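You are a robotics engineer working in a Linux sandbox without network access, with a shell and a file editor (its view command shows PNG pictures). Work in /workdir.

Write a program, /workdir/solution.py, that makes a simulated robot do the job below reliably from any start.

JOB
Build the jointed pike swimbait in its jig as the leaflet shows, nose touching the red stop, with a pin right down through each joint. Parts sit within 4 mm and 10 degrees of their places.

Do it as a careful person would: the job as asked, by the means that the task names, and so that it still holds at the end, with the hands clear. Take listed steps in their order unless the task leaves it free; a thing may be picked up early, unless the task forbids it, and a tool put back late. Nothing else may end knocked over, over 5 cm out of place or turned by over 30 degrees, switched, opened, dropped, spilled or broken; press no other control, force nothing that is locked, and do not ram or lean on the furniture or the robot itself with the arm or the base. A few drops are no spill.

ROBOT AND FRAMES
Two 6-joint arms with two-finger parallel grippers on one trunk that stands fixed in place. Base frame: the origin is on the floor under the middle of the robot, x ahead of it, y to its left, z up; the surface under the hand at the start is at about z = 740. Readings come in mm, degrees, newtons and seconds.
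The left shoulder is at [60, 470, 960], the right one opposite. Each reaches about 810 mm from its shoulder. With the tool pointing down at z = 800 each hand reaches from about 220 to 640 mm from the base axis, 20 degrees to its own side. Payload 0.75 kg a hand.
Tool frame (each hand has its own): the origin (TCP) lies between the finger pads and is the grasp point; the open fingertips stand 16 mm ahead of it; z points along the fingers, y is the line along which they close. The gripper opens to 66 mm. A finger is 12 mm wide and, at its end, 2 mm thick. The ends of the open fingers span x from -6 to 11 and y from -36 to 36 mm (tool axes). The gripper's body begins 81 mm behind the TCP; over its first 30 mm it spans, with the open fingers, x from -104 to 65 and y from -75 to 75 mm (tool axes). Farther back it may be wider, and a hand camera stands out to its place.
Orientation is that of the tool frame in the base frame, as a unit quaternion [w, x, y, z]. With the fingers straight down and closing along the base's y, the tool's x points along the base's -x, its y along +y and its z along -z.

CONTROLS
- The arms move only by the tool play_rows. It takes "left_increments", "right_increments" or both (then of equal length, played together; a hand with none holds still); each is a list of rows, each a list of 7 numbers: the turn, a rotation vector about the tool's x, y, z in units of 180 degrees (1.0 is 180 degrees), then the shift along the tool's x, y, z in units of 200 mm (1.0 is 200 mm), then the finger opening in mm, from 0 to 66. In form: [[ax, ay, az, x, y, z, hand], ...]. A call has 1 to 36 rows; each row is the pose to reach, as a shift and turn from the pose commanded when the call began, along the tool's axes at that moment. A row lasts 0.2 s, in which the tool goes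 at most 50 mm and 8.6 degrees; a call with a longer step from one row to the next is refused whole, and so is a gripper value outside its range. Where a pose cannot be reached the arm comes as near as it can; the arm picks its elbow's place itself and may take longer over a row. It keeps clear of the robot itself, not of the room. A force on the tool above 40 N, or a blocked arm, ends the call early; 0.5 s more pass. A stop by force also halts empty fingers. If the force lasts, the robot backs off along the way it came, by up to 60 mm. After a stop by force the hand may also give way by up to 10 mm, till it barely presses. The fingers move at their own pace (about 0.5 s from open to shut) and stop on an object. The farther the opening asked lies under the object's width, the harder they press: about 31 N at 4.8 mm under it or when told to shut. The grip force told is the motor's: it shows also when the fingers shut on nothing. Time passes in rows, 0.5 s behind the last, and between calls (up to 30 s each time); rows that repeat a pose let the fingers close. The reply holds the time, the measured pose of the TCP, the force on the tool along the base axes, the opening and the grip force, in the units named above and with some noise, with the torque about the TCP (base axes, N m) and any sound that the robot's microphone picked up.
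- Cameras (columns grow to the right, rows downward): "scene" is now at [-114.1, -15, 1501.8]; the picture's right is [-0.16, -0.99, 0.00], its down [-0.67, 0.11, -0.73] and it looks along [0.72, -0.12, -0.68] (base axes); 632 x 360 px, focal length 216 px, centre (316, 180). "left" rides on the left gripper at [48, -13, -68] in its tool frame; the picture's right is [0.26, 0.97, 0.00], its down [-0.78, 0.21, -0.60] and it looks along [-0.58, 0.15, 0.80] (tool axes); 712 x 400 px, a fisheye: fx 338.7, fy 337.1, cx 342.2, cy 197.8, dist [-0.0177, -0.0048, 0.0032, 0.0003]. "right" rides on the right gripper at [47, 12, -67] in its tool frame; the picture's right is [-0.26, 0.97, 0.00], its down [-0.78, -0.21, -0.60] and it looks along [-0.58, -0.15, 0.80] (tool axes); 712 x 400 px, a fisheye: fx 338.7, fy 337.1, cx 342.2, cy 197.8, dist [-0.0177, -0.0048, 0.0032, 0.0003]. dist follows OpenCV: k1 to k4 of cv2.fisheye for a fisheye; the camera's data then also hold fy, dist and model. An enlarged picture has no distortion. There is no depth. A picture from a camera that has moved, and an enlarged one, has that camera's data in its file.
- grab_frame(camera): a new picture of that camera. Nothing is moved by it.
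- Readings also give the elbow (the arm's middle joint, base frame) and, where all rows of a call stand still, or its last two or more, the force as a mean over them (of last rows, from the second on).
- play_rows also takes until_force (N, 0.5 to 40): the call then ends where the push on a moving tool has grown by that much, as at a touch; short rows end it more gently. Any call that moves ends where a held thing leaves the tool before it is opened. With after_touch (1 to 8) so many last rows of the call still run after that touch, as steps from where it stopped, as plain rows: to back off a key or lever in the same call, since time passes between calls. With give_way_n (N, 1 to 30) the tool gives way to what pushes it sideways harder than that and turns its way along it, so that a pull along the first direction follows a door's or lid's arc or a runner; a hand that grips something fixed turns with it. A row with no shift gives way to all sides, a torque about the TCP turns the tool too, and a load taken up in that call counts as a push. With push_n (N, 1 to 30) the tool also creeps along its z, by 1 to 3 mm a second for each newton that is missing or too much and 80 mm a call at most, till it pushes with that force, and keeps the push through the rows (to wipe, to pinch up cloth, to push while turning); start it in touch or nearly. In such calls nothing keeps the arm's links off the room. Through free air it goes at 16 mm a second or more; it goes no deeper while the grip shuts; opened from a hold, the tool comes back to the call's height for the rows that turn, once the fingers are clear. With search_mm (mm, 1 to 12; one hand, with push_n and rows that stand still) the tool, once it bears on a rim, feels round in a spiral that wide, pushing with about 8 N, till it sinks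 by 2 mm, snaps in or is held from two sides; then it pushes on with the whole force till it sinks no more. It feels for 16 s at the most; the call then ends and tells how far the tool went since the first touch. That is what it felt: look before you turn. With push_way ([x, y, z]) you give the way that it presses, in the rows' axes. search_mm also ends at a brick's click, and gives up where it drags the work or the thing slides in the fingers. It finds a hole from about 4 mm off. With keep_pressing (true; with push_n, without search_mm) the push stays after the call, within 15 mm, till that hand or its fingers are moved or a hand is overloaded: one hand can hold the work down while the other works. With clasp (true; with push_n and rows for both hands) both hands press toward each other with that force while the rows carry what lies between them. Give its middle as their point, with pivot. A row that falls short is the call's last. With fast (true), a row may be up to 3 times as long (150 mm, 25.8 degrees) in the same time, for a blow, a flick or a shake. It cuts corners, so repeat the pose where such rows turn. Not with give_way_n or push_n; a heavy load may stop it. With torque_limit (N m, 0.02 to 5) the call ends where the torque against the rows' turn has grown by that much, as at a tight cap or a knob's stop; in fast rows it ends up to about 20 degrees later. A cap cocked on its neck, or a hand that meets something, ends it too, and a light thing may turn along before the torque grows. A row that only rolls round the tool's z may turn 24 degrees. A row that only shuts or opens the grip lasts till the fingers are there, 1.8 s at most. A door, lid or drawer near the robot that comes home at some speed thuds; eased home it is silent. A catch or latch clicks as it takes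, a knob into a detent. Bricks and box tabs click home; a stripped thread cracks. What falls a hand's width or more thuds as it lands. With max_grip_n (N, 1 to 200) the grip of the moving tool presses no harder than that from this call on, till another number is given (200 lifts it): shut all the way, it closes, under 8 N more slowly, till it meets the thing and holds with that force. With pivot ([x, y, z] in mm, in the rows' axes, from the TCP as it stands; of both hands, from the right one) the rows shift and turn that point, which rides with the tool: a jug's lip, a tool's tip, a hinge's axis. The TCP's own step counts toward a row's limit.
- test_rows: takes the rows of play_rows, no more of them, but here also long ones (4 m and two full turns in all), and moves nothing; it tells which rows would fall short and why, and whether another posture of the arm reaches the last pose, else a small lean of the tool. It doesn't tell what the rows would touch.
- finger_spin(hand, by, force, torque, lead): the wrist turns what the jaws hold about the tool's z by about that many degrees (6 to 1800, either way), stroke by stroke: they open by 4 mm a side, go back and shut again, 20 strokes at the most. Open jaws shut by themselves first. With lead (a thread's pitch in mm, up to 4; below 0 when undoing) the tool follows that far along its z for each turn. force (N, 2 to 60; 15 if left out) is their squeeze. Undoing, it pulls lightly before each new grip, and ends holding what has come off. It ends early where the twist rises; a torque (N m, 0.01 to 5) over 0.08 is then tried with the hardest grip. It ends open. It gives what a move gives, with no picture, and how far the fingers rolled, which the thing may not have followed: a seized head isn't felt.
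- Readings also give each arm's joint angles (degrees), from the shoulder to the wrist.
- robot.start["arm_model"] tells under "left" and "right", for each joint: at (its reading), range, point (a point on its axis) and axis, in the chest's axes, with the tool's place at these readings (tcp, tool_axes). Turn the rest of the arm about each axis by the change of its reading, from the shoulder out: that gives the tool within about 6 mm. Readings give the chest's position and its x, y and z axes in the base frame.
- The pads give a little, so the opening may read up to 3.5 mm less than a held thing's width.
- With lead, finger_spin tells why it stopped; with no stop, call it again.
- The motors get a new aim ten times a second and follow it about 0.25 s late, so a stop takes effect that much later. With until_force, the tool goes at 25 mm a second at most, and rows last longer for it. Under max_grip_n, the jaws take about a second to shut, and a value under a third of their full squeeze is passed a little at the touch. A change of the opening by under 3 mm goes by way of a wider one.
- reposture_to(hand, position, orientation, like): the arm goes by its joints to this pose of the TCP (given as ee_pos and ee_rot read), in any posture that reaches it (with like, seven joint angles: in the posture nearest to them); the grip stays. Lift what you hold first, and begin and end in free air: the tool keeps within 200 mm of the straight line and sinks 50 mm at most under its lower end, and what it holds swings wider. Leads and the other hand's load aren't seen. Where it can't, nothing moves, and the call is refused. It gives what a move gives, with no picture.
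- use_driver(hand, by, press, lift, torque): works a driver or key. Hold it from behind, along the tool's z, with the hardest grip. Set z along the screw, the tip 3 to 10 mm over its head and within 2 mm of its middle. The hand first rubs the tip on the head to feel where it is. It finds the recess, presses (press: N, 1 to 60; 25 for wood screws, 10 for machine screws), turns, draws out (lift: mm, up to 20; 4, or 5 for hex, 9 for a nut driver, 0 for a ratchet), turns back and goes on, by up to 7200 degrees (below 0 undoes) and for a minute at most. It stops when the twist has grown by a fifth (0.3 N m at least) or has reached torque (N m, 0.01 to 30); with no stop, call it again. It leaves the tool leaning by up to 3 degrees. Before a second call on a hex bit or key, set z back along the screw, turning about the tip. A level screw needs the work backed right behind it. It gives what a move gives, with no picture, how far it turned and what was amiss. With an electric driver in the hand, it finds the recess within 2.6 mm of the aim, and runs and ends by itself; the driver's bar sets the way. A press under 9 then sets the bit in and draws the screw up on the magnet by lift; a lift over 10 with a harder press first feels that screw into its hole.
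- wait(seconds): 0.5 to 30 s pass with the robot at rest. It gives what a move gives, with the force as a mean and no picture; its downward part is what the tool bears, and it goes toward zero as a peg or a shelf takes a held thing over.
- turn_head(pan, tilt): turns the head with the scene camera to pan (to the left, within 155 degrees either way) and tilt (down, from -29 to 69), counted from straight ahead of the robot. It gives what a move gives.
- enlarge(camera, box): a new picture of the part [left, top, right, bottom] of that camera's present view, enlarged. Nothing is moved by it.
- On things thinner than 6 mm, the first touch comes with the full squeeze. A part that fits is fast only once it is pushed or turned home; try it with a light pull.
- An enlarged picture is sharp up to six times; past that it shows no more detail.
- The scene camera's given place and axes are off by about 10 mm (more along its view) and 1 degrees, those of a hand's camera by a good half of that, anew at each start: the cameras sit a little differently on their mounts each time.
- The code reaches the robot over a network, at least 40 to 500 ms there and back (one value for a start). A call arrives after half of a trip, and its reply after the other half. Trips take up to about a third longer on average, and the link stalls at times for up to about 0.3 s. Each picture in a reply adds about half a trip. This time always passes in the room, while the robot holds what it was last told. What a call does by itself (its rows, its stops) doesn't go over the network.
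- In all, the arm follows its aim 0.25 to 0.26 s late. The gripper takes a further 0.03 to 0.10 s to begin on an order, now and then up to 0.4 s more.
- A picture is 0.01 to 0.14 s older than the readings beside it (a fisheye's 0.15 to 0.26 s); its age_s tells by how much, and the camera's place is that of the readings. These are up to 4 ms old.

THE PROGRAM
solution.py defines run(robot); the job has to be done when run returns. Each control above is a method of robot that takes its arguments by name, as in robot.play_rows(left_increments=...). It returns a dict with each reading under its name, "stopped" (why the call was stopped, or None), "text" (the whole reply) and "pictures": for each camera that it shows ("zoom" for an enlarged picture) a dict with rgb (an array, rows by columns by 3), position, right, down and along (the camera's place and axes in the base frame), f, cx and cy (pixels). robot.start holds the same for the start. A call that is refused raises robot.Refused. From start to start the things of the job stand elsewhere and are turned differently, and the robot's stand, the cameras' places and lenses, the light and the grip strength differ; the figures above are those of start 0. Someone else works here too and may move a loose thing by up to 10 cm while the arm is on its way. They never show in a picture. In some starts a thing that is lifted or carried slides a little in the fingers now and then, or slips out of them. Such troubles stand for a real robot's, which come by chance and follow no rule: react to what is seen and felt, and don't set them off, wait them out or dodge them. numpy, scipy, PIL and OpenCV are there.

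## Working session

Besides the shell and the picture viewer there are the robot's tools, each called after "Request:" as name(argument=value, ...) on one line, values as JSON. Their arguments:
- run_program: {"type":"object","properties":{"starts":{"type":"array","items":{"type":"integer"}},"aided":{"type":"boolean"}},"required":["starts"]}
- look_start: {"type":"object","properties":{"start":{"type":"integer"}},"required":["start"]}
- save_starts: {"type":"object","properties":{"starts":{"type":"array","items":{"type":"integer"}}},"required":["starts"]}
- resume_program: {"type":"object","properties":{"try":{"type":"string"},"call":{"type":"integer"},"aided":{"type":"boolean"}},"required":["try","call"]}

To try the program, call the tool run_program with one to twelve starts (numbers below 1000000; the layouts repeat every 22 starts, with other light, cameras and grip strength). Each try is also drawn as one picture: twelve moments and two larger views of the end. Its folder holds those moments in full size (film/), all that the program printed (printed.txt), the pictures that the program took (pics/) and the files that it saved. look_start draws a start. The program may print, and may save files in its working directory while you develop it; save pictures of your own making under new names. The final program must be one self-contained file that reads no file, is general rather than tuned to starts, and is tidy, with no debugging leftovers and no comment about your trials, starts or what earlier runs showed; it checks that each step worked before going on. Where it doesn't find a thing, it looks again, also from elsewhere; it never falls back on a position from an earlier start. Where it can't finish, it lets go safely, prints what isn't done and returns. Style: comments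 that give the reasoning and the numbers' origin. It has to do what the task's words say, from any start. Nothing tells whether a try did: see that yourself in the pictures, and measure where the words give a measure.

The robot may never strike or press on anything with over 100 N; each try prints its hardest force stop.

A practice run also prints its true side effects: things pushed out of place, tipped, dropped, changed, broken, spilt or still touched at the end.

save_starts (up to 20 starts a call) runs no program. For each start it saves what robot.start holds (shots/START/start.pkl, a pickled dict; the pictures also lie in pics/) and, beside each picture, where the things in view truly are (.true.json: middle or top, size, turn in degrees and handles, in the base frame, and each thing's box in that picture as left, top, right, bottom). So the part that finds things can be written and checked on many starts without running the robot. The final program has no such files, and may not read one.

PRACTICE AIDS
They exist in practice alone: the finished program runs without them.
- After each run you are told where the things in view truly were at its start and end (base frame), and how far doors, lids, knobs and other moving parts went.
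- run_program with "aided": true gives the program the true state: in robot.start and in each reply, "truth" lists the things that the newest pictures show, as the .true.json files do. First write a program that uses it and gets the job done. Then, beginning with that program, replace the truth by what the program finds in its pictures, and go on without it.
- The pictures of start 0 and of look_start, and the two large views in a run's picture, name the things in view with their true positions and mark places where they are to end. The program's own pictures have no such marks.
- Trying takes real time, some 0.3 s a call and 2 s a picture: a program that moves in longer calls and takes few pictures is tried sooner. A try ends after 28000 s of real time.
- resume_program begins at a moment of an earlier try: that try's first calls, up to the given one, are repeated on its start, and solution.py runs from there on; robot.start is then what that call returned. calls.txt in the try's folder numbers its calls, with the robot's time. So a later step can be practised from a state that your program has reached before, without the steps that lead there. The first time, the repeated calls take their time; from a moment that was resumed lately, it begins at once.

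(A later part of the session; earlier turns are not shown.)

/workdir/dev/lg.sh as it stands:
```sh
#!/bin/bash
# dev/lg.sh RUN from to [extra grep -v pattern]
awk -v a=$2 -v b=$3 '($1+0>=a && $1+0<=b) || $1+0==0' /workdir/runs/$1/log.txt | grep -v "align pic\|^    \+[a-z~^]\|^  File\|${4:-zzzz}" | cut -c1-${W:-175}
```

```bash
cd /workdir && cat src/h_hands.py
```

```text
# ---------------------------------------------------------------------------------------------
# Looking, travelling, taking and leaving.
# ---------------------------------------------------------------------------------------------

SPINS = pose(axes=turn(Z, np.arange(0, 360, 10)))  # a pin may be turned any way about its shaft
ASKEW = list(itertools.product((0, -8, 8, -16, 16, -24, 24), (0, -12, 12, -24, 24)))
ANY_PART = plain_boxes((-40, 40, -40, 40, -40, 35))  # room for the longest segment, however it lies
LIGHT_GRIP = 4  # N; a part held so slips in the fingers before the board slides on the table


def kind_of(name):
    return name.rstrip(' 123')


class Hands:
    """Both arms and the cameras at work in the room."""

    def __init__(self, robot):
        self.link = Link(robot)
        self.arms = [Arm(self.link, side) for side in ('left', 'right')]
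        self.room = self.scene_lens = None
        self.scene_fix = np.eye(4)  # takes the scene camera's given pose to the one that suits the bench
        self.built = []  # the names of the parts that are in their places

    @property
    def anchors(self):
        return [self.room.bench, *(self.room.parts[name] for name in self.built)]

    # ----- travelling

    def travel(self, arm, goal):
        """Takes a hand through free air to a pose. If need be the other makes way, and this one goes round."""
        for aside in (None, self.room.other_than(arm), arm):
            if aside:
                self.park(aside)
            angles = self.room.route(arm, goal)
            if angles is not None:
                arm.sweep(angles)
                return self.check_hold(arm)
        raise Trouble(f'no free way for the {arm.side} arm')

    @staticmethod
    def parking(arm):
        """Beside the table's work area and out of the scene camera's view of it."""
        return pose([330, 540 * arm.outward, 1000], DOWN)

    def is_parked(self, arm):
        return norm(place_of(arm.reading) - place_of(self.parking(arm))) < 80

    def park(self, arm):
        if not self.is_parked(arm):
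            angles = self.room.route(arm, self.parking(arm)) if self.room else None
            if angles is None:
                if place_of(arm.tool)[2] < 900:  # above that there is nothing on the table
                    arm.glide(shifted(arm.tool, 70 * Z), step=12)
                start, end = arm.joints(arm.reading), arm.joints(self.parking(arm))
                angles = start + np.linspace(0, 1, 13)[1:, None] * (end - start)
            arm.sweep(angles)

    def make_room(self, arm, tools):
        """Parks the other hand if it is near any of the poses that this one is going to."""
        if self.room.gaps_to_other(arm, np.array(tools)).min() < 30:
            self.park(self.room.other_than(arm))

    # ----- the scene camera

    def scene_view(self, point, width):
        lens = self.scene_lens
        middle, half = lens.pixels(carry(inverse(self.scene_fix), point)), width / 2 / lens.pixel_mm(point)
        half = np.array([half, half * lens.size[1] / lens.size[0]])
        middle = np.clip(middle, half, lens.size - half)
        view = View(self.link.picture('scene', [int(n) for n in (*(middle - half), *(middle + half))]))
        view.pose = self.scene_fix @ view.pose
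        return view

    def find_room(self):
        """Finds the bench, looking straight ahead first, and notes the parts that stand in its holders."""
        for pan, tilt in ((5, 50), (-15, 45), (25, 45), (5, 60)):
            self.link.call('turn_head', pan=pan, tilt=tilt)
            self.scene_lens = View(self.link.picture('scene'))
            mats = patches(colour_mask(self.scene_lens, 'mat'), 300)
            for middle in (self.scene_lens.on_level(mat.mean(0), BOARD_Z) for mat in mats):
                if not 250 < middle[0] < 900:
                    continue
                view = self.scene_view(middle, 1100)
                given = view.pose
                bench = find_bench(view)
                if bench:
                    self.scene_fix, self.room = view.pose @ inverse(given), Room(bench, self.arms)
                    self.room.parts = {name: self.holstered(name) for name in HOLDERS}
                    return view
        raise Trouble('the board with the jig is nowhere to be seen')

    def holstered(self, name):
        """A pin or fin as it stands in its holder."""
        return Thing(SHAPES[kind_of(name)], self.room.bench.pose @ pose(HOLDERS[name]), slack([1, 1, 0.7], 4))

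    def overview(self):
        """The whole table with the hands out of the way. The scene camera is set right against the bench anew."""
        for arm in self.arms:
            self.park(arm)
        view = self.scene_view(carry(self.room.bench.pose, [127, 20, 0]), 1100)
        given = inverse(self.scene_fix) @ view.pose
        fit([view], [self.room.bench], beliefs(view), 12, self.room.things)
        self.scene_fix = view.pose @ inverse(given)
        return view

    def free_colour(self, view, kind):
        """The pixels of a kind's colour that no known part explains. Wood has the colour of brass."""
        colour = colour_mask(view, kind)
        for part in self.room.parts.values():
            colour &= cv2.dilate(np.uint8(view.cover(part)), np.ones((5, 5))) == 0
        if kind == 'pin':
            on_table = view.on_level(np.argwhere(colour)[:, ::-1], TABLE_Z)
            colour[colour] = ~Thing(WOODWORK, self.room.bench.pose).hides(on_table, view.centre)
        return colour

    def spots(self, view, kind):
        """The middles of free patches that have a kind's colour and size, and lie on the table between
        the robot's base and the leaflet. Off the board there are leads as yellow as a pin's head."""
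        least, most = (200, np.inf) if kind in SEGMENTS else (10, 150) if kind == 'pin' else (50, 2500)  # square mm
        spots = []
        for patch in patches(self.free_colour(view, kind), 12):
            spot = view.on_level(patch.mean(0), BOARD_Z + (15 if kind in SEGMENTS else 3))
            x, y, _ = carry(inverse(self.room.bench.pose), spot)
            if kind == 'pin' and not (BOARD[0] - 20 < x < BOARD[1] + 20 and y > -260):
                continue
            area = len(patch) * view.pixel_mm(spot) ** 2
            if spot[0] > 170 and y < (190 if -190 < x < 430 else 300) and least < area < most:
                spots.append(spot)
        return spots

    def identify(self, views, spot, names):
        """Which of some parts lies at a spot of the first view: the score, the name and the thing."""
        ground, colour = Ground(self.room.things), self.free_colour(views[0], kind_of(names[0]))
        found = {name: recognise(views, ground, spot, colour, kind_of(name)) for name in names}
        name = max(found, key=lambda name: found[name][0])
        return found[name][0], name, found[name][1]

    def survey(self, overview):
        """Finds the loose segments in enlarged pictures of the overview's green patches."""
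        wanted, spots = list(SEGMENTS), self.spots(overview, 'head')
        while spots and wanted:
            view = self.scene_view(spots[0], 470)
            in_sight = [spot for spot in self.spots(view, 'head') if view.shows(spot, 60)]
            spots = [spot for spot in spots[1:] if not view.shows(spot, 70)]
            for _ in range(len(wanted) + len(in_sight)):
                if not in_sight or not wanted:
                    break
                score, name, part = self.identify([view], in_sight.pop(0), wanted)
                if score > 0.55:
                    self.room.parts[name] = part
                    wanted.remove(name)
                    # Two segments that touch make one patch: what is left of it is the other one.
                    in_sight = [spot for spot in self.spots(view, 'head') if view.shows(spot, 60)]

    # ----- looking for what has moved or fallen

    def search(self):
        """Ever closer pictures of the board and the table round it: the scene camera's, then the hands'."""
        def tiles(xs, ys):
            from_jig = sorted(([x, y, -15] for x in xs for y in ys), key=lambda at: abs(at[0] - 150) + abs(at[1]))
            return carry(self.room.bench.pose, from_jig)

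        yield self.overview()
        for spot in tiles((-170, 130, 430), (-130, 90)):
            for arm in self.arms:
                self.park(arm)
            yield self.scene_view(spot, 440)
        for spot in tiles(range(-190, 500, 130), (-240, -130, -20, 100)):
            with contextlib.suppress(Trouble):
                yield self.look_down(spot)

    def look_down(self, spot, across=None, width=None):
        """A steep view of a spot, from the nearer hand if it can; enlarged, if a field's width is given."""
        arms = sorted(self.arms, key=lambda arm: norm(arm.shoulder - spot))
        for arm, other in (arms, arms[::-1]):
            self.park(other)
            with contextlib.suppress(Trouble):
                view = self.go_see(arm, spot + np.outer([0, 30], Z), across, slant=35)
                return self.look(arm, spot, width) if width else view
        raise Trouble('no hand finds a place to look from')

    def examine(self, spot, names):
        """Looks at a spot from two sides, and notes which of some parts lies there, and how."""
        kind, found = kind_of(names[0]), []
        width = None if kind in SEGMENTS else 150
        views = [self.look_down(spot, None, width)]
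        views.append(self.look_down(spot, views[0].pose[:3, 2], width))
        for view, other in (views, views[::-1]):
            for seen in self.spots(view, kind):
                if norm(view.pixels(seen) - view.pixels(spot)) * view.pixel_mm(spot) < 35:
                    found.append(self.identify([view, other], view.on_level(view.pixels(seen), spot[2]), names))
        score, name, part = max(found, key=lambda best: best[0], default=(0, None, None))
        # The jig glares from above, and neither a pale underside nor a bright shaft shows an edge against it.
        if score > (0.3 if kind == 'pin' else 0.38):
            part.doubt = part.doubt + slack(1, 2)
            self.room.parts[name] = part

    def seek(self, name):
        """Looks for a pin or fin in its holder; True if it stands there."""
        part = self.holstered(name)
        self.overview()
        view = self.scene_view(part.centre, 440)
        self.align(view, 8)
        if self.track([view], part, 3) > 0.5:
            self.room.parts[name] = part
        return name in self.room.parts

    def find(self, name):
        """Looks for a part that is not where it was believed to be. A segment that has fallen may have
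        knocked others away, so every green patch that no part explains is examined."""
        room, kind = self.room, kind_of(name)
        names = [name] if name in HOLDERS else [other for other in SEGMENTS if other not in self.built]
        if name in HOLDERS and self.seek(name):
            return
        for view in self.search():
            passed = []
            while name not in room.parts or name in SEGMENTS:
                spots = [spot for spot in self.spots(view, kind) if all(norm(spot - old) > 10 for old in passed)]
                if not spots:
                    break
                passed.append(spots[0])
                score, _, part = self.identify([view], spots[0], [name])
                if score > 0.35 or name in SEGMENTS:
                    room.unknown = [Thing(ANY_PART, pose(spot)) for spot in [part.centre, *spots[1:]]]
                    with contextlib.suppress(Trouble):
                        self.examine(part.centre if name in SEGMENTS else carry(part.pose, [0, 0, 0]), names)
                    room.unknown = []
            if name in room.parts:
                return
        raise Missing(f'the {name} is nowhere to be seen')

    # ----- the hands' cameras

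    def align(self, view, reach, rolls=(0,), scales=(1,)):
        """Moves a view till the bench and what is built lie right in it; tells how well they do."""
        believed, anchors, things = beliefs(view), self.anchors, self.room.things
        view.pose = inverse(slide(view, anchors, reach, things, rolls, scales)[0]) @ view.pose
        if reach > 20:
            view.pose = inverse(slide(view, anchors, 12, things, (-2, 0, 2), (0.97, 1, 1.03))[0]) @ view.pose
        fit([view], anchors, believed, min(reach, 7), things)
        return match([view], anchors, things)

    def look(self, arm, point=None, width=None):
        """A picture from a hand, set right against the bench. The arm learns from it where it is."""
        view = arm.look(point, width)
        believed = view.pose, view.doubt
        # How far off the things ahead may show, from the doubt in the camera's place and aim.
        blur = np.sqrt(np.trace(view.doubt[:3, :3])) + 150 * np.sqrt(np.trace(view.doubt[3:, 3:]))
        for reach in (min(4 + 2 * blur, 60), 60):
            wide = reach > 20
            if self.align(view, reach, *([(-8, -4, 0, 4, 8), (0.92, 1, 1.08)] if wide else [])) > 0.4:
                arm.learn(view)
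                break
            view.pose, view.doubt = believed
        other = self.room.other_than(arm)
        view.riders += [(finger.shape, inverse(view.pose) @ finger.pose) for finger in other.fingers(other.tool)]
        return view

    def go_see(self, arm, points, across=None, skip=0, slant=55):
        """Brings a hand to where its camera shows some points, passing over the best few places if told."""
        arm.opening = 0 if arm.held else OPEN
        for tool in itertools.islice(self.room.viewpoints(arm, points, across, slant), skip, skip + 8):
            angles = self.room.route(arm, tool)
            if angles is not None:
                arm.sweep(angles)
                return self.look(arm)
        raise Trouble(f'the {arm.side} hand finds no place to look from')

    def prepare(self, arm):
        """Finds the camera's mount, and the arm's errors from two views of the jig."""
        jig = carry(self.room.bench.pose, [[60 if arm.side == 'left' else 240, y, 0] for y in (-20, 20)])
        arm.opening, sight, mounted = OPEN, None, False
        for looks in range(1, 6):
            tool = next(self.room.viewpoints(arm, jig + 50 * Z, sight), None)
            if tool is None:
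                break
            self.travel(arm, tool)
            mounted = mounted or arm.find_mount(arm.look())
            sight = self.look(arm).pose[:3, 2]
            if mounted and looks >= 2 and arm.is_placed():
                return
        raise Trouble(f"the {arm.side} hand's camera can't make out the jig")

    def track(self, views, part, reach):
        """Fits a part that should be within reach mm of its believed pose; tells how well it shows."""
        believed, things = beliefs(part), self.room.things
        part.pose = slide(views[0], [part], reach, things)[0] @ part.pose
        fit(views, [part], believed, 3, things)
        return match(views, [part], things)

    def measure_grip(self, arm, views):
        """The pads fix the held part across them; along them it may have shifted and swung."""
        part, things, pads, axes = arm.held, self.room.things, carry(arm.tool, PADS), axes_of(arm.tool)
        believed, fits = part.pose, []

        def settle_from(start):
            part.pose = start
            doubt = slack([1.5, 0.8, 1.5], [3, 6, 3], axes, part.centre - pads)
            fit(views, [part], {part: (start, doubt)}, 2.5, things)
            fits.append((np.mean([match([view], [part], things) for view in views]), part.pose))

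        settle_from(believed)
        if fits[0][0] < 0.72:
            # Most often nothing has changed, so another pose has to match clearly better.
            fits[0], part.pose = (fits[0][0] + 0.04, fits[0][1]), believed
            for start in search_plane(views, part, things, pads, axes)[:3]:
                settle_from(start)
        score, part.pose = max(fits, key=lambda found: found[0])
        if score < 0.4:
            arm.follow()
            raise Trouble(f"the part in the {arm.side} hand can't be made out")
        arm.regard(arm.tool)
        return score

    def holds_as_planned(self, arm, views):
        """Measures the grip. False if the part has swung so far that its way has to be planned anew."""
        planned = arm.grip
        self.measure_grip(arm, views)
        return angle_between(planned, arm.grip) < 10

    # ----- taking and leaving

    def holder_of(self, name):
        return next((arm for arm in self.arms if arm.held and arm.held is self.room.parts.get(name)), None)

    def name_of(self, part):
        return {known: name for name, known in self.room.parts.items()}[part]

    def check_hold(self, arm):
        if arm.held and arm.width < 0.4 * arm.grasp.width:
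            name = self.name_of(arm.held)
            arm.held = None
            del self.room.parts[name]
            raise Trouble(f'the {name} has slipped out of the {arm.side} hand')

    def aim(self, name, arm, grasp, tool):
        """Looks at a part that is about to be taken, and moves the tool's planned pose along with it.
        Gives None if the part has to be planned for anew."""
        part, reach = self.room.parts[name], 12 if name in SEGMENTS else 5
        before, giver = part.pose, self.holder_of(name)
        view = self.look(arm) if name in SEGMENTS else self.look(arm, part.centre, 100)
        if not view.shows(carry(part.pose, grasp.point), 30):
            return tool  # to a camera under the hand, the part shows only from nearer by
        if giver:
            self.measure_grip(giver, [view, self.look(giver, part.centre, 100)])
        else:
            loose = slack([reach / 4, reach / 4, reach / 12], [1, 1, reach / 4])
            part.doubt = part.doubt + (slack(0.7, 1) if self.is_holstered(name) else loose)
            if self.track([view], part, reach) < 0.35:
                part.pose = before
                if name not in self.built:
                    del self.room.parts[name]
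                    return None
        moved = carry(part.pose, grasp.point) - carry(before, grasp.point)
        # A pin or fin that stands upright shows end on, which tells little of its angle.
        keeps_angle = name in HOLDERS and (name in self.built or self.is_holstered(name))
        goal = shifted(tool, moved) if keeps_angle else part.pose @ inverse(before) @ tool
        return goal if norm(moved) < 8 and angle_between(goal, tool) < 12 else None

    def is_holstered(self, name):
        """Whether a part stands in one of the holders."""
        frame = inverse(self.room.bench.pose) @ self.room.parts[name].pose
        places = [place for holder, place in HOLDERS.items() if kind_of(holder) == kind_of(name)]
        return frame[2, 2] > 0.9 and any(norm(place_of(frame) - place) < 8 for place in places)

    def take(self, name, arm, grasp, tool, way=Z, force=200):
        """Comes in to a grasp from some way off, looking twice, and grips. False if the part had moved."""
        part = self.room.parts[name]
        arm.opening = OPEN
        self.travel(arm, shifted(tool, 55 * way))
        tool = self.aim(name, arm, grasp, tool)
        if tool is not None:
            arm.opening = wide_enough(grasp.width)
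            arm.settle(shifted(tool, 28 * way), within=2.5, height=6)
            tool = self.aim(name, arm, grasp, tool)
        if tool is None:
            return False
        for _ in range(3):
            arm.settle(shifted(tool, 8 * way), within=1.6, height=3.5)
            if way is Z:
                arm.sink(tool, step=4)  # this doesn't overshoot, and it stops on the part's holder
            else:
                arm.settle(tool, within=1.2, height=1.2)
            if norm(arm.miss(tool, PADS)) < 2.5:
                break
        if norm(arm.miss(tool, PADS)) > 6:
            raise Trouble(f"the {arm.side} hand doesn't get at the {name}")
        if name in HOLDERS and abs(part.pose[2, 2]) < 0.7 and way is Z:
            # A thin, lying thing is only caught with the tips on the ground.
            arm.sink(shifted(tool, -5 * Z), force=3.5, step=2)
        arm.set_fingers(0, force)
        if not max(grasp.width - 4, 0.4 * grasp.width) < arm.width < grasp.width + 3:
            width = arm.width
            self.let_go(arm, grasp.width, way)
            raise Trouble(f'the fingers shut to {width:.1f} mm instead of on the {name}')
        # The pads have centred the part and turned it square to them.
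        grip, closing = inverse(arm.tool) @ part.pose, grasp.pose[:3, 1]
        if kind_of(name) == 'pin':
            grip = (grip @ SPINS)[angle_between(grasp.pose @ grip @ SPINS, np.eye(4)).argmin()]
            closing = np.sign(closing[1]) * Y
        swing = np.cross(axes_of(grip) @ closing, Y)
        point = carry(grip, grasp.point)
        grip = shifted(turned_about(grip, spin(swing), point), -point * Y)
        arm.held, arm.grasp, arm.setbacks = part, grasp._replace(pose=inverse(grip)), 0
        arm.follow()
        return True

    def let_go(self, arm, width, way=Z):
        """Opens the fingers a little, where they are, and draws them clear."""
        arm.relax()
        arm.held = None
        arm.set_fingers(wide_enough(width))
        arm.glide(shifted(arm.tool, 55 * way), step=12)

    def lower(self, arm, place):
        """Lets the held part down on its place; True if it got there. The grip eases, so that it can lie flat."""
        point, goal = carry(arm.grip, arm.held.pivot), place @ arm.grasp.pose
        for _ in range(3):
            arm.settle(shifted(goal, 12 * Z), point, 1.5, 4)
            arm.sink(shifted(goal, -2.5 * Z), point, step=5)
            if arm.miss(goal, point)[2] > -4:
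                arm.set_fingers(0, LIGHT_GRIP)
                return True
        return False

    def station_of(self, name):
        """How a part can be taken where it is."""
        part = self.room.parts[name]
        if kind_of(name) == 'pin' and abs(part.pose[2, 2]) < 0.7:
            shaft = part.pose[:3, 2]
            level = unit(np.cross(Z, shaft))
            return Station(pose(place_of(part.pose), np.array([np.cross(level, shaft), level, shaft]).T))
        if kind_of(name) == 'pin':
            return Station(part.pose @ SPINS)
        if name in SEGMENTS or not self.is_holstered(name):
            return Station(part.pose, askew=ASKEW)
        if name == 'tail fin':
            return Station(part.pose, lever=3)
        # The dorsal fin's holder is at the edge of the reach. Its slot lets it lean by about 10 degrees,
        # and by more as it rises.
        leans = np.arange(-16, 17, 2)
        return Station(part.pose @ turned_about(np.eye(4), turn(X, leans), -10.6 * Z), (leans / 6) ** 2)

    def detours(self, name, effort):
        """The stations at which a part may stop on its way; the more effort, the more of them."""
        kind, part = kind_of(name), self.room.parts[name]
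        if kind in SEGMENTS:
            return relays(self.room, part, [*STANDING, *FLANKS][:2 * effort]) if effort else []
        if kind == 'pin':
            return relays(self.room, part, STANDING[1:]) if effort == 2 else []
        return meetings(self.room, effort == 2) if effort == 2 or kind == 'tail fin' else []

    def plan(self, name, goal, arm=None):
        """The next move of a part toward its goal: the pick-up or, for a hand that holds it, the next stop."""
        part, grasps, start = self.room.parts[name], GRASPS[kind_of(name)], self.station_of(name)
        for effort in range(3):
            if effort == 2:
                spares = spare_grasps(kind_of(name))
                costs = np.min([start.rate(self.room, hand, part, spares)[0] for hand in self.arms], 0)
                limit = min(costs) + 6
                grasps = grasps + [grasp for grasp, cost in zip(spares, costs) if not grasp.fee or cost < limit]
            ways = Ways(self.room, part, grasps + ([arm.grasp] if arm else []), goal, self.detours(name, effort))
            cost, *move = ways.next_stop(arm) if arm else ways.pick_up(start)
            if cost < (np.inf if effort else 25):  # a relay alone costs 20
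                return move
        raise Trouble(f'no hand can bring the {name} to its place')

    def pick_up(self, name, goal):
        if name not in self.room.parts:
            self.find(name)
        try:
            arm, grasp, tool = self.plan(name, goal)
        except Trouble:
            del self.room.parts[name]  # its pose may have been misjudged
            raise
        self.make_room(arm, [tool, shifted(tool, 60 * Z)])
        holstered = self.is_holstered(name)
        if self.take(name, arm, grasp, tool):
            if holstered and not arm.draw_out(arm.held.pose[:3, 2], 18 if kind_of(name) == 'pin' else 11):
                self.let_go(arm, grasp.width)
                del self.room.parts[name]
                raise Trouble(f'the {name} sticks in its holder')
            arm.glide(shifted(arm.tool, (42 if holstered else 60) * Z), step=10)
            self.check_hold(arm)

    def hand_over(self, name, giver, grasp):
        taker, part = self.room.other_than(giver), giver.held
        tool = part.pose @ grasp.pose
        if self.take(name, taker, grasp, tool, -tool[:3, 2]):
            self.let_go(giver, giver.grasp.width, -giver.tool[:3, 2])

    def put_down(self, arm):
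        """Lays the held part on the table before the board, however it is held, to be looked for anew."""
        spot = max(([350, y, TABLE_Z + 30] for y in arm.outward * np.arange(60, 420, 40)),
                   key=lambda spot: self.room.gaps(np.array([spot]), 20, [arm.held]))
        tool = pose(np.array(spot) + 70 * Z, DOWN)
        self.park(self.room.other_than(arm))
        self.travel(arm, tool)
        for _ in range(2):
            if arm.push < TOUCH:
                arm.sink(shifted(tool, -90 * Z), step=5)
        del self.room.parts[self.name_of(arm.held)]
        self.let_go(arm, arm.width)

    def fetch(self, name, goal):
        """Brings a part over a station, by way of relays and the other hand if need be. Gives the hand."""
        for _ in range(12):
            arm = self.holder_of(name)
            if arm is None:
                self.pick_up(name, goal)
                continue
            station, tool, grasp = self.plan(name, goal, arm)
            self.make_room(arm, [tool, shifted(tool, station.rise * Z)])
            self.travel(arm, shifted(tool, station.rise * Z))
            view = self.look(arm)
            # A hand's own camera sees small parts end on; they are measured later, with both cameras.
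            if name in SEGMENTS and not self.holds_as_planned(arm, [view]):
                continue
            if station is goal:
                return arm
            if station.rise == 0:
                self.hand_over(name, arm, grasp)
            else:
                part = arm.held
                self.lower(arm, station.poses[0])
                self.let_go(arm, arm.grasp.width)
                part.pose, part.doubt = station.poses[0], slack([3, 3, 1], 4)
        raise Trouble(f'the {name} keeps getting away')
```

```bash
cd /workdir && W=200 dev/lg.sh 038_start159 480 560 "settle\|sink\|land" | head -70
```

```text
   0    0.0 WILL DROP ('tail fin',)
   0    0.0 === CHECKPOINT begin real 0 cpu 1
 481  997.3 identify [112, 114] [226.7 -43.4  -5.9] r[ 0.68 tail fin centre [222.9 -41.4 -14.3] yaw 38 tilt 85
 481  997.3 FOUND tail fin [222.9 -41.4 -14.3]
 481  997.3 TRUE tail fin [224. -58. -15.] y26 t90;
 482 1025.7 take tail fin left at [14.  0.  0.] tilt 39 camera up
 484 1033.9 travel l [205.1 -58.8  52.9] r[-134.8  -74.3  -47.6] miss [ 1.1 -0.6  2.2] q [-59.  44.  77.  39.  29. 124.] F[-2.2  5.3  1.7] w65.8 g0
 485 1033.9 track tail fin pics [115] 0.74 [201.2 -59.3 -12.8] r[82.  32.6 27.4] moved [-1.4  1.1 -0.5  3.2  0.3  0.2]
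 486 1036.7    glide l miss [-0.5  0.6  0.3] F[-2.5  5.7  1.9] w34.1 g0 
 487 1036.7 track tail fin pics [116] 0.75 [200.8 -59.6 -12.2] r[82.4 33.6 26.6] moved [-0.3  0.4  0.2  1.2 -0.1 -0. ]
 488 1039.4    glide l miss [-0.6 -0.4 -1. ] F[-3.7  4.1  1.7] w34.1 g0 
 496 1050.4 fingers l F[ 2.6 -4.8  4.8] w17.4 g33
 497 1052.5    glide l miss [-6.3 -4.3 -9.4] F[ 0.7 -3.3 -2.4] w17.3 g33  held [201.4 -69.3  38.6] r[80.9 51.1 38.7]
 500 1078.3 travel l [169.4 -16.6 116.3] r[112.9  56.4  63.9] miss [ 1.3 -0.8  1. ] q [ -33.   49.   69.  -74.   61. -136.] F[-5.8  3.9  1.5] w17.3 g33
 501 1078.3 take tail fin right at [34.  0.  3.] tilt 45 camera up
 502 1083.6 travel r [249.5 -22.3 159.1] r[  46.5 -131.6  -33.3] miss [-1.8 -1.6 -0.9] q [36. 27. 91. 49. 38. 55.] F[-3.9 -3.   1.3] w65.7 g0
 504 1083.6 grip tail fin pics [118, 119] 0.71 moved (tool axes) [ 1.2  0.4  1.4 -0.9  2.7 -2.3]
 505 1088.9    glide r miss [ 2.2  1.  -0.4] F[-5.  -3.2 -0.8] w19.9 g0 
 507 1088.9 grip tail fin pics [120, 121] 0.68 moved (tool axes) [-0.4 -0.1  0.8 -1.1  3.5 -0.3]
 508 1093.8    glide r miss [ 0.4 -0.  -0.1] F[-4.7 -3.7  0.5] w19.9 g0 
 509 1095.1    glide r miss [-1.4 -0.2  0.7] F[-4.2 -3.3  0.3] w19.9 g0 
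 517 1104.7 fingers r F[ 2.   2.5 -0.9] w3.3 g33
 519 1107.3 fingers l F[-0.4 -0.9 -0.1] w34.0 g0
 520 1109.2    glide l miss [-1.7  0.6 -0.1] F[ 4.8 -3.7 -1.7] w34.0 g0 
 521 1114.4 travel r [250.   -3.1  89.3] r[  -3.  -150.5    2.8] miss [-2.8 -0.2  0.6] q [ 35.  43.  68.  30.  58. 115.] F[-4.6 -2.6  0.5] w3.1 g33
 527 1124.1 grip tail fin pics [124, 125] 0.74 moved (tool axes) [ 0.  -0.2 -0.2  2.4 -4.2  1.8]
 527 1124.1 SIGHT tail fin False [124, 125] tip [ 0.3 -0.4 18.1] axis [-2.6  2. ] host [157.9   2.1   0.2] r[ 0.9 -0.4 -4.5] ['0.65', '0.70', '0.13', '0.25']
 531 1134.4 grip tail fin pics [127, 128] 0.73 moved (tool axes) [ 0.1 -0.5  1.6  0.3  0.7  1.3]
 531 1134.4 SIGHT tail fin False [127, 128] tip [ 0.2 -0.2 15.5] axis [-2.3  3.4] host [157.9   1.5   0.2] r[ 0.  -0.3 -6. ] ['0.73', '0.77', '0.20', '0.29']
 535 1143.7 grip tail fin pics [130, 131] 0.73 moved (tool axes) [ 1.7  0.2 -1.   0.  -0.4 -0.4]
 535 1143.7 SIGHT tail fin False [130, 131] tip [ 2.  -0.8 16.9] axis [-2.8  3.2] host [156.5   2.2   0.2] r[ 2.6 -0.4 -4.4] ['0.66', '0.79', '0.19', '0.26']
 535 1143.7 TROUBLE the tail fin and its hole can't be made out
 536 1153.6    glide r miss [-1.2  2.8  2.6] F[ 0.   1.5 -2. ] w3.1 g33  held [203.3  -0.7 115.5] r[-2.5 -2.9 -3.7]
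 536 1153.6 === CHECKPOINT tail fin real 1901 cpu 268
 536 1153.6 TRUTH head [38. -9. 22.] y1 t15; chest seg [93.  2. 23.] y1 t23; belly seg [140.  11.  23.] y2 t32; tail segm [184.  20.  20.] y4 t40; tail fin [234. -18. 109.] y-13 t175; hinge pin [231. 
 537 1157.6 travel r [245.4  -6.6  87.7] r[  -4.8 -147.6   -6. ] miss [-0.3  0.7  1.9] q [ 36.  39.  78.  32.  45. 112.] F[ 4.   3.1 -0.2] w3.1 g33
 543 1164.5 grip tail fin pics [134, 135] 0.76 moved (tool axes) [-0.3 -0.1  0.6  0.  -0.1  0.2]
 543 1164.5 SIGHT tail fin False [134, 135] tip [ 0.2  2.1 22.8] axis [ 0.6 -3.4] host [152.8  -1.6  -0.1] r[ 3.9 -0.6  0.6] ['0.64', '0.79', '0.14', '0.38']
 547 1174.2 grip tail fin pics [137, 138] 0.72 moved (tool axes) [ 0.7 -0.   0.2  0.2  0.3  0.3]
 547 1174.2 SIGHT tail fin False [137, 138] tip [-1.4  1.5 21.2] axis [ 0.4 -2.8] host [154.3  -1.4  -0.1] r[ 6.4 -0.7  1.7] ['0.60', '0.79', '0.12', '0.39']
 551 1184.3 grip tail fin pics [140, 141] 0.73 moved (tool axes) [ 0.4  0.1 -0.3 -0.3  0.3  0.2]
 551 1184.3 SIGHT tail fin False [140, 141] tip [-1.9  1.2 21.5] axis [ 1.  -2.5] host [154.9  -2.7  -0.3] r[ 9.2 -0.8  3.5] ['0.60', '0.81', '0.14', '0.38']
 551 1184.3 TROUBLE the tail fin and its hole can't be made out
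 552 1193.5    glide r miss [0.4 0.3 1.2] F[ 0.2 -0.1 -2.4] w3.1 g33  held [200.3  -4.7 118.4] r[ 2.6  1.  -3.7]
 552 1193.5 === CHECKPOINT tail fin real 1972 cpu 287
 552 1193.5 TRUTH head [38. -9. 22.] y1 t15; chest seg [93.  2. 23.] y1 t23; belly seg [140.  11.  23.] y2 t32; tail segm [184.  20.  20.] y4 t40; tail fin [232. -20. 110.] y-14 t176; hinge pin [231. 
 553 1197.8 travel r [246.5  -3.4  92.8] r[   7.9 -148.4  -11.4] miss [0.1 0.6 0.1] q [ 37.  39.  78.  30.  42. 104.] F[0.2 0.  1.5] w3.1 g33
 559 1204.2 grip tail fin pics [144, 145] 0.72 moved (tool axes) [-1.7 -0.2  1.5 -0.  -0.9 -0.1]
 559 1204.2 SIGHT tail fin False [144, 145] tip [-3.  -0.7 16.7] axis [ -1.  -11.9] host [158.1  -2.6  -0.2] r[ 6.2 -1.1  5.7] ['0.64', '0.74', '0.13', '0.33']
```

```bash
cd /workdir && grep -n "TRUTH" runs/038_start159/log.txt | cut -c1-170 | sed -n 8,20p; W=200 dev/lg.sh 038_start159 440 470 "zzzz" | head -50
```

```text
316: 325  601.0 TRUTH head [38. -1. 21.] y0 t0; chest seg [94.  0. 22.] y0 t0; belly seg [141.  -1.  22.] y0 t0; tail segm [186.  -2.  21.] y0 t0; hinge pin [69. -1. 25.]
366: 367  686.3 TRUTH head [38. -1. 21.] y0 t0; chest seg [94.  0. 22.] y0 t0; belly seg [141.  -1.  22.] y0 t0; tail segm [186.  -1.  21.] y0 t0; hinge pin [69. -1. 25.]
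374: 377  706.6 TRUTH head [38. -1. 21.] y0 t0; chest seg [94.  0. 22.] y0 t0; belly seg [141.  -1.  22.] y0 t0; tail segm [186.  -1.  21.] y0 t0; hinge pin [69. -1. 25.]
412: 414  811.8 TRUTH head [38. -1. 21.] y0 t0; chest seg [94.  0. 22.] y0 t0; belly seg [141.  -1.  22.] y0 t0; tail segm [186.  -1.  21.] y0 t0; hinge pin [69. -1. 25.]
432: 428  849.5 TRUTH head [38. -1. 21.] y0 t0; chest seg [93.  0. 22.] y0 t0; belly seg [141.  -1.  22.] y0 t0; tail segm [186.  -1.  21.] y0 t0; hinge pin [69. -1. 25.]
452: 446  889.0 TRUTH head [38. -1. 21.] y0 t0; chest seg [93.  0. 22.] y0 t0; belly seg [141.  -1.  22.] y0 t0; tail segm [186.  -1.  21.] y0 t0; hinge pin [69. -1. 25.]
470: 459  922.1 TRUTH head [38. -9. 22.] y1 t15; chest seg [93.  1. 23.] y1 t23; belly seg [140.  11.  23.] y2 t32; tail segm [184.  20.  20.] y4 t40; hinge pin [231.  14
473: 459  922.1 TRUTH head [38. -9. 22.] y1 t15; chest seg [93.  1. 23.] y1 t23; belly seg [140.  11.  23.] y2 t32; tail segm [184.  20.  20.] y4 t40; hinge pin [231.  14
487: 468  953.3 TRUTH head [38. -9. 22.] y1 t15; chest seg [93.  1. 23.] y1 t23; belly seg [140.  11.  23.] y2 t32; tail segm [184.  20.  20.] y4 t40; hinge pin [231.  14
577: 536 1153.6 TRUTH head [38. -9. 22.] y1 t15; chest seg [93.  2. 23.] y1 t23; belly seg [140.  11.  23.] y2 t32; tail segm [184.  20.  20.] y4 t40; tail fin [234. -18.
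606: 552 1193.5 TRUTH head [38. -9. 22.] y1 t15; chest seg [93.  2. 23.] y1 t23; belly seg [140.  11.  23.] y2 t32; tail segm [184.  20.  20.] y4 t40; tail fin [232. -20.
635: 568 1233.7 TRUTH head [38. -9. 22.] y1 t15; chest seg [93.  2. 23.] y1 t23; belly seg [140.  11.  23.] y2 t32; tail segm [184.  20.  20.] y4 t40; tail fin [231. -19.
669: 600 1298.8 TRUTH head [38. -9. 22.] y1 t15; chest seg [93.  2. 23.] y1 t23; belly seg [140.  11.  23.] y2 t32; tail segm [184.  20.  20.] y4 t40; hinge pin [231.  14
   0    0.0 WILL DROP ('tail fin',)
   0    0.0 === CHECKPOINT begin real 0 cpu 1
 442  882.9 sink r False 3 miss [-6.1  0.5  6.8] F[-1.1 -0.2  5. ] w33.8 g0
 443  884.1    glide r miss [-0.3  0.1 -2.3] F[-0.9 -1.3 -1.3] w33.8 g0 
 443  884.1 settle r None 1 miss [-0.3  0.1 -2.3] F[-0.9 -1.3 -1.3] w33.8 g0
 445  886.7 sink r False 2 miss [-3.2  3.3  7.3] F[-1.4 -0.2  3.8] w34.3 g0
 445  886.7 TROUBLE the right hand doesn't get at the tail fin
 446  889.0    glide r miss [ 3.4  2.3 -3.5] F[ 0.9 -0.3 -1.8] w33.9 g0 
 446  889.0 === CHECKPOINT tail fin real 1406 cpu 154
 446  889.0 TRUTH head [38. -1. 21.] y0 t0; chest seg [93.  0. 22.] y0 t0; belly seg [141.  -1.  22.] y0 t0; tail segm [186.  -1.  21.] y0 t0; hinge pin [69. -1. 25.] y73 t0; hinge pin [118.   0.  25.
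 446  889.0 take tail fin right at [14.  0.  0.] tilt 27 camera up
 447  905.6 travel r [220.6 -48.5  59.6] r[  76.3 -139.6  -28. ] miss [-1.6 -0.6  0.6] q [44. 39. 82. 20. 39. 65.] F[-0.6  1.   1.9] w66.1 g0
 448  905.6 track tail fin pics [98] 0.58 [195.1 -45.2 -11.4] r[-44.1 -14.5   3.1] moved [ 2.9  2.3  0.4  0.4  0.1 -0.1]
 449  908.1    glide r miss [ 1.  -1.3 -1.1] F[-0.8 -2.2  2.1] w34.0 g0 
 449  908.1 settle r None 1 miss [ 1.  -1.3 -1.1] F[-0.8 -2.2  2.1] w34.0 g0
 450  908.1 track tail fin pics [99] 0.62 [194.6 -45.  -10.7] r[-44.5 -13.3   3.3] moved [ 0.1  0.4  0.2  1.1  0.4 -0.3]
 451  910.5    glide r miss [-1.2  0.6  1.4] F[0.8 0.  2.5] w34.0 g0 
 451  910.5 settle r None 1 miss [-1.2  0.6  1.4] F[0.8 0.  2.5] w34.0 g0
 454  914.5 sink r False 3 miss [-0.9 -0.6  1.8] F[-1.   0.6  5.6] w34.2 g0
 455  915.8 sink r False 1 miss [-1.  -0.5  6.7] F[-1.7  0.8  6.7] w34.2 g0
 456  917.6 fingers r F[-0.8  1.   7.9] w2.7 g33
 458  920.2 fingers r F[ 1.2  1.4 -1.1] w33.9 g0
 459  922.1    glide r miss [-0.3 -2.1 -0.3] F[ 0.3  0.1 -2.3] w33.9 g0 
 459  922.1 TROUBLE the fingers shut to 2.7 mm instead of on the tail fin
 459  922.1 === CHECKPOINT tail fin real 1485 cpu 169
 459  922.1 TRUTH head [38. -9. 22.] y1 t15; chest seg [93.  1. 23.] y1 t23; belly seg [140.  11.  23.] y2 t32; tail segm [184.  20.  20.] y4 t40; hinge pin [231.  14.  93.] y-162 t74; hinge pin [ 72.
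 459  922.1 TROUBLE no hand can bring the tail fin to its place
 459  922.1 === CHECKPOINT tail fin real 1511 cpu 183
 459  922.1 TRUTH head [38. -9. 22.] y1 t15; chest seg [93.  1. 23.] y1 t23; belly seg [140.  11.  23.] y2 t32; tail segm [184.  20.  20.] y4 t40; hinge pin [231.  14.  93.] y-162 t74; hinge pin [ 72.
 468  953.3 review [101, 102, 104, 105] 0.26 [41.8 -2.1 21.8] [93.2 -1.7 23.1] [137.2  -4.   23.3] [187.9  -2.   21.6] nose 5.0
 468  953.3 TRUTH head [38. -9. 22.] y1 t15; chest seg [93.  1. 23.] y1 t23; belly seg [140.  11.  23.] y2 t32; tail segm [184.  20.  20.] y4 t40; hinge pin [231.  14.  93.] y-162 t74; hinge pin [ 72.
 468  953.3 PROUD tail fin None [101, 102, 104, 105] 0.17 [207.   -2.5  22.7] r[-2.6 -0.3 -1.6]
```

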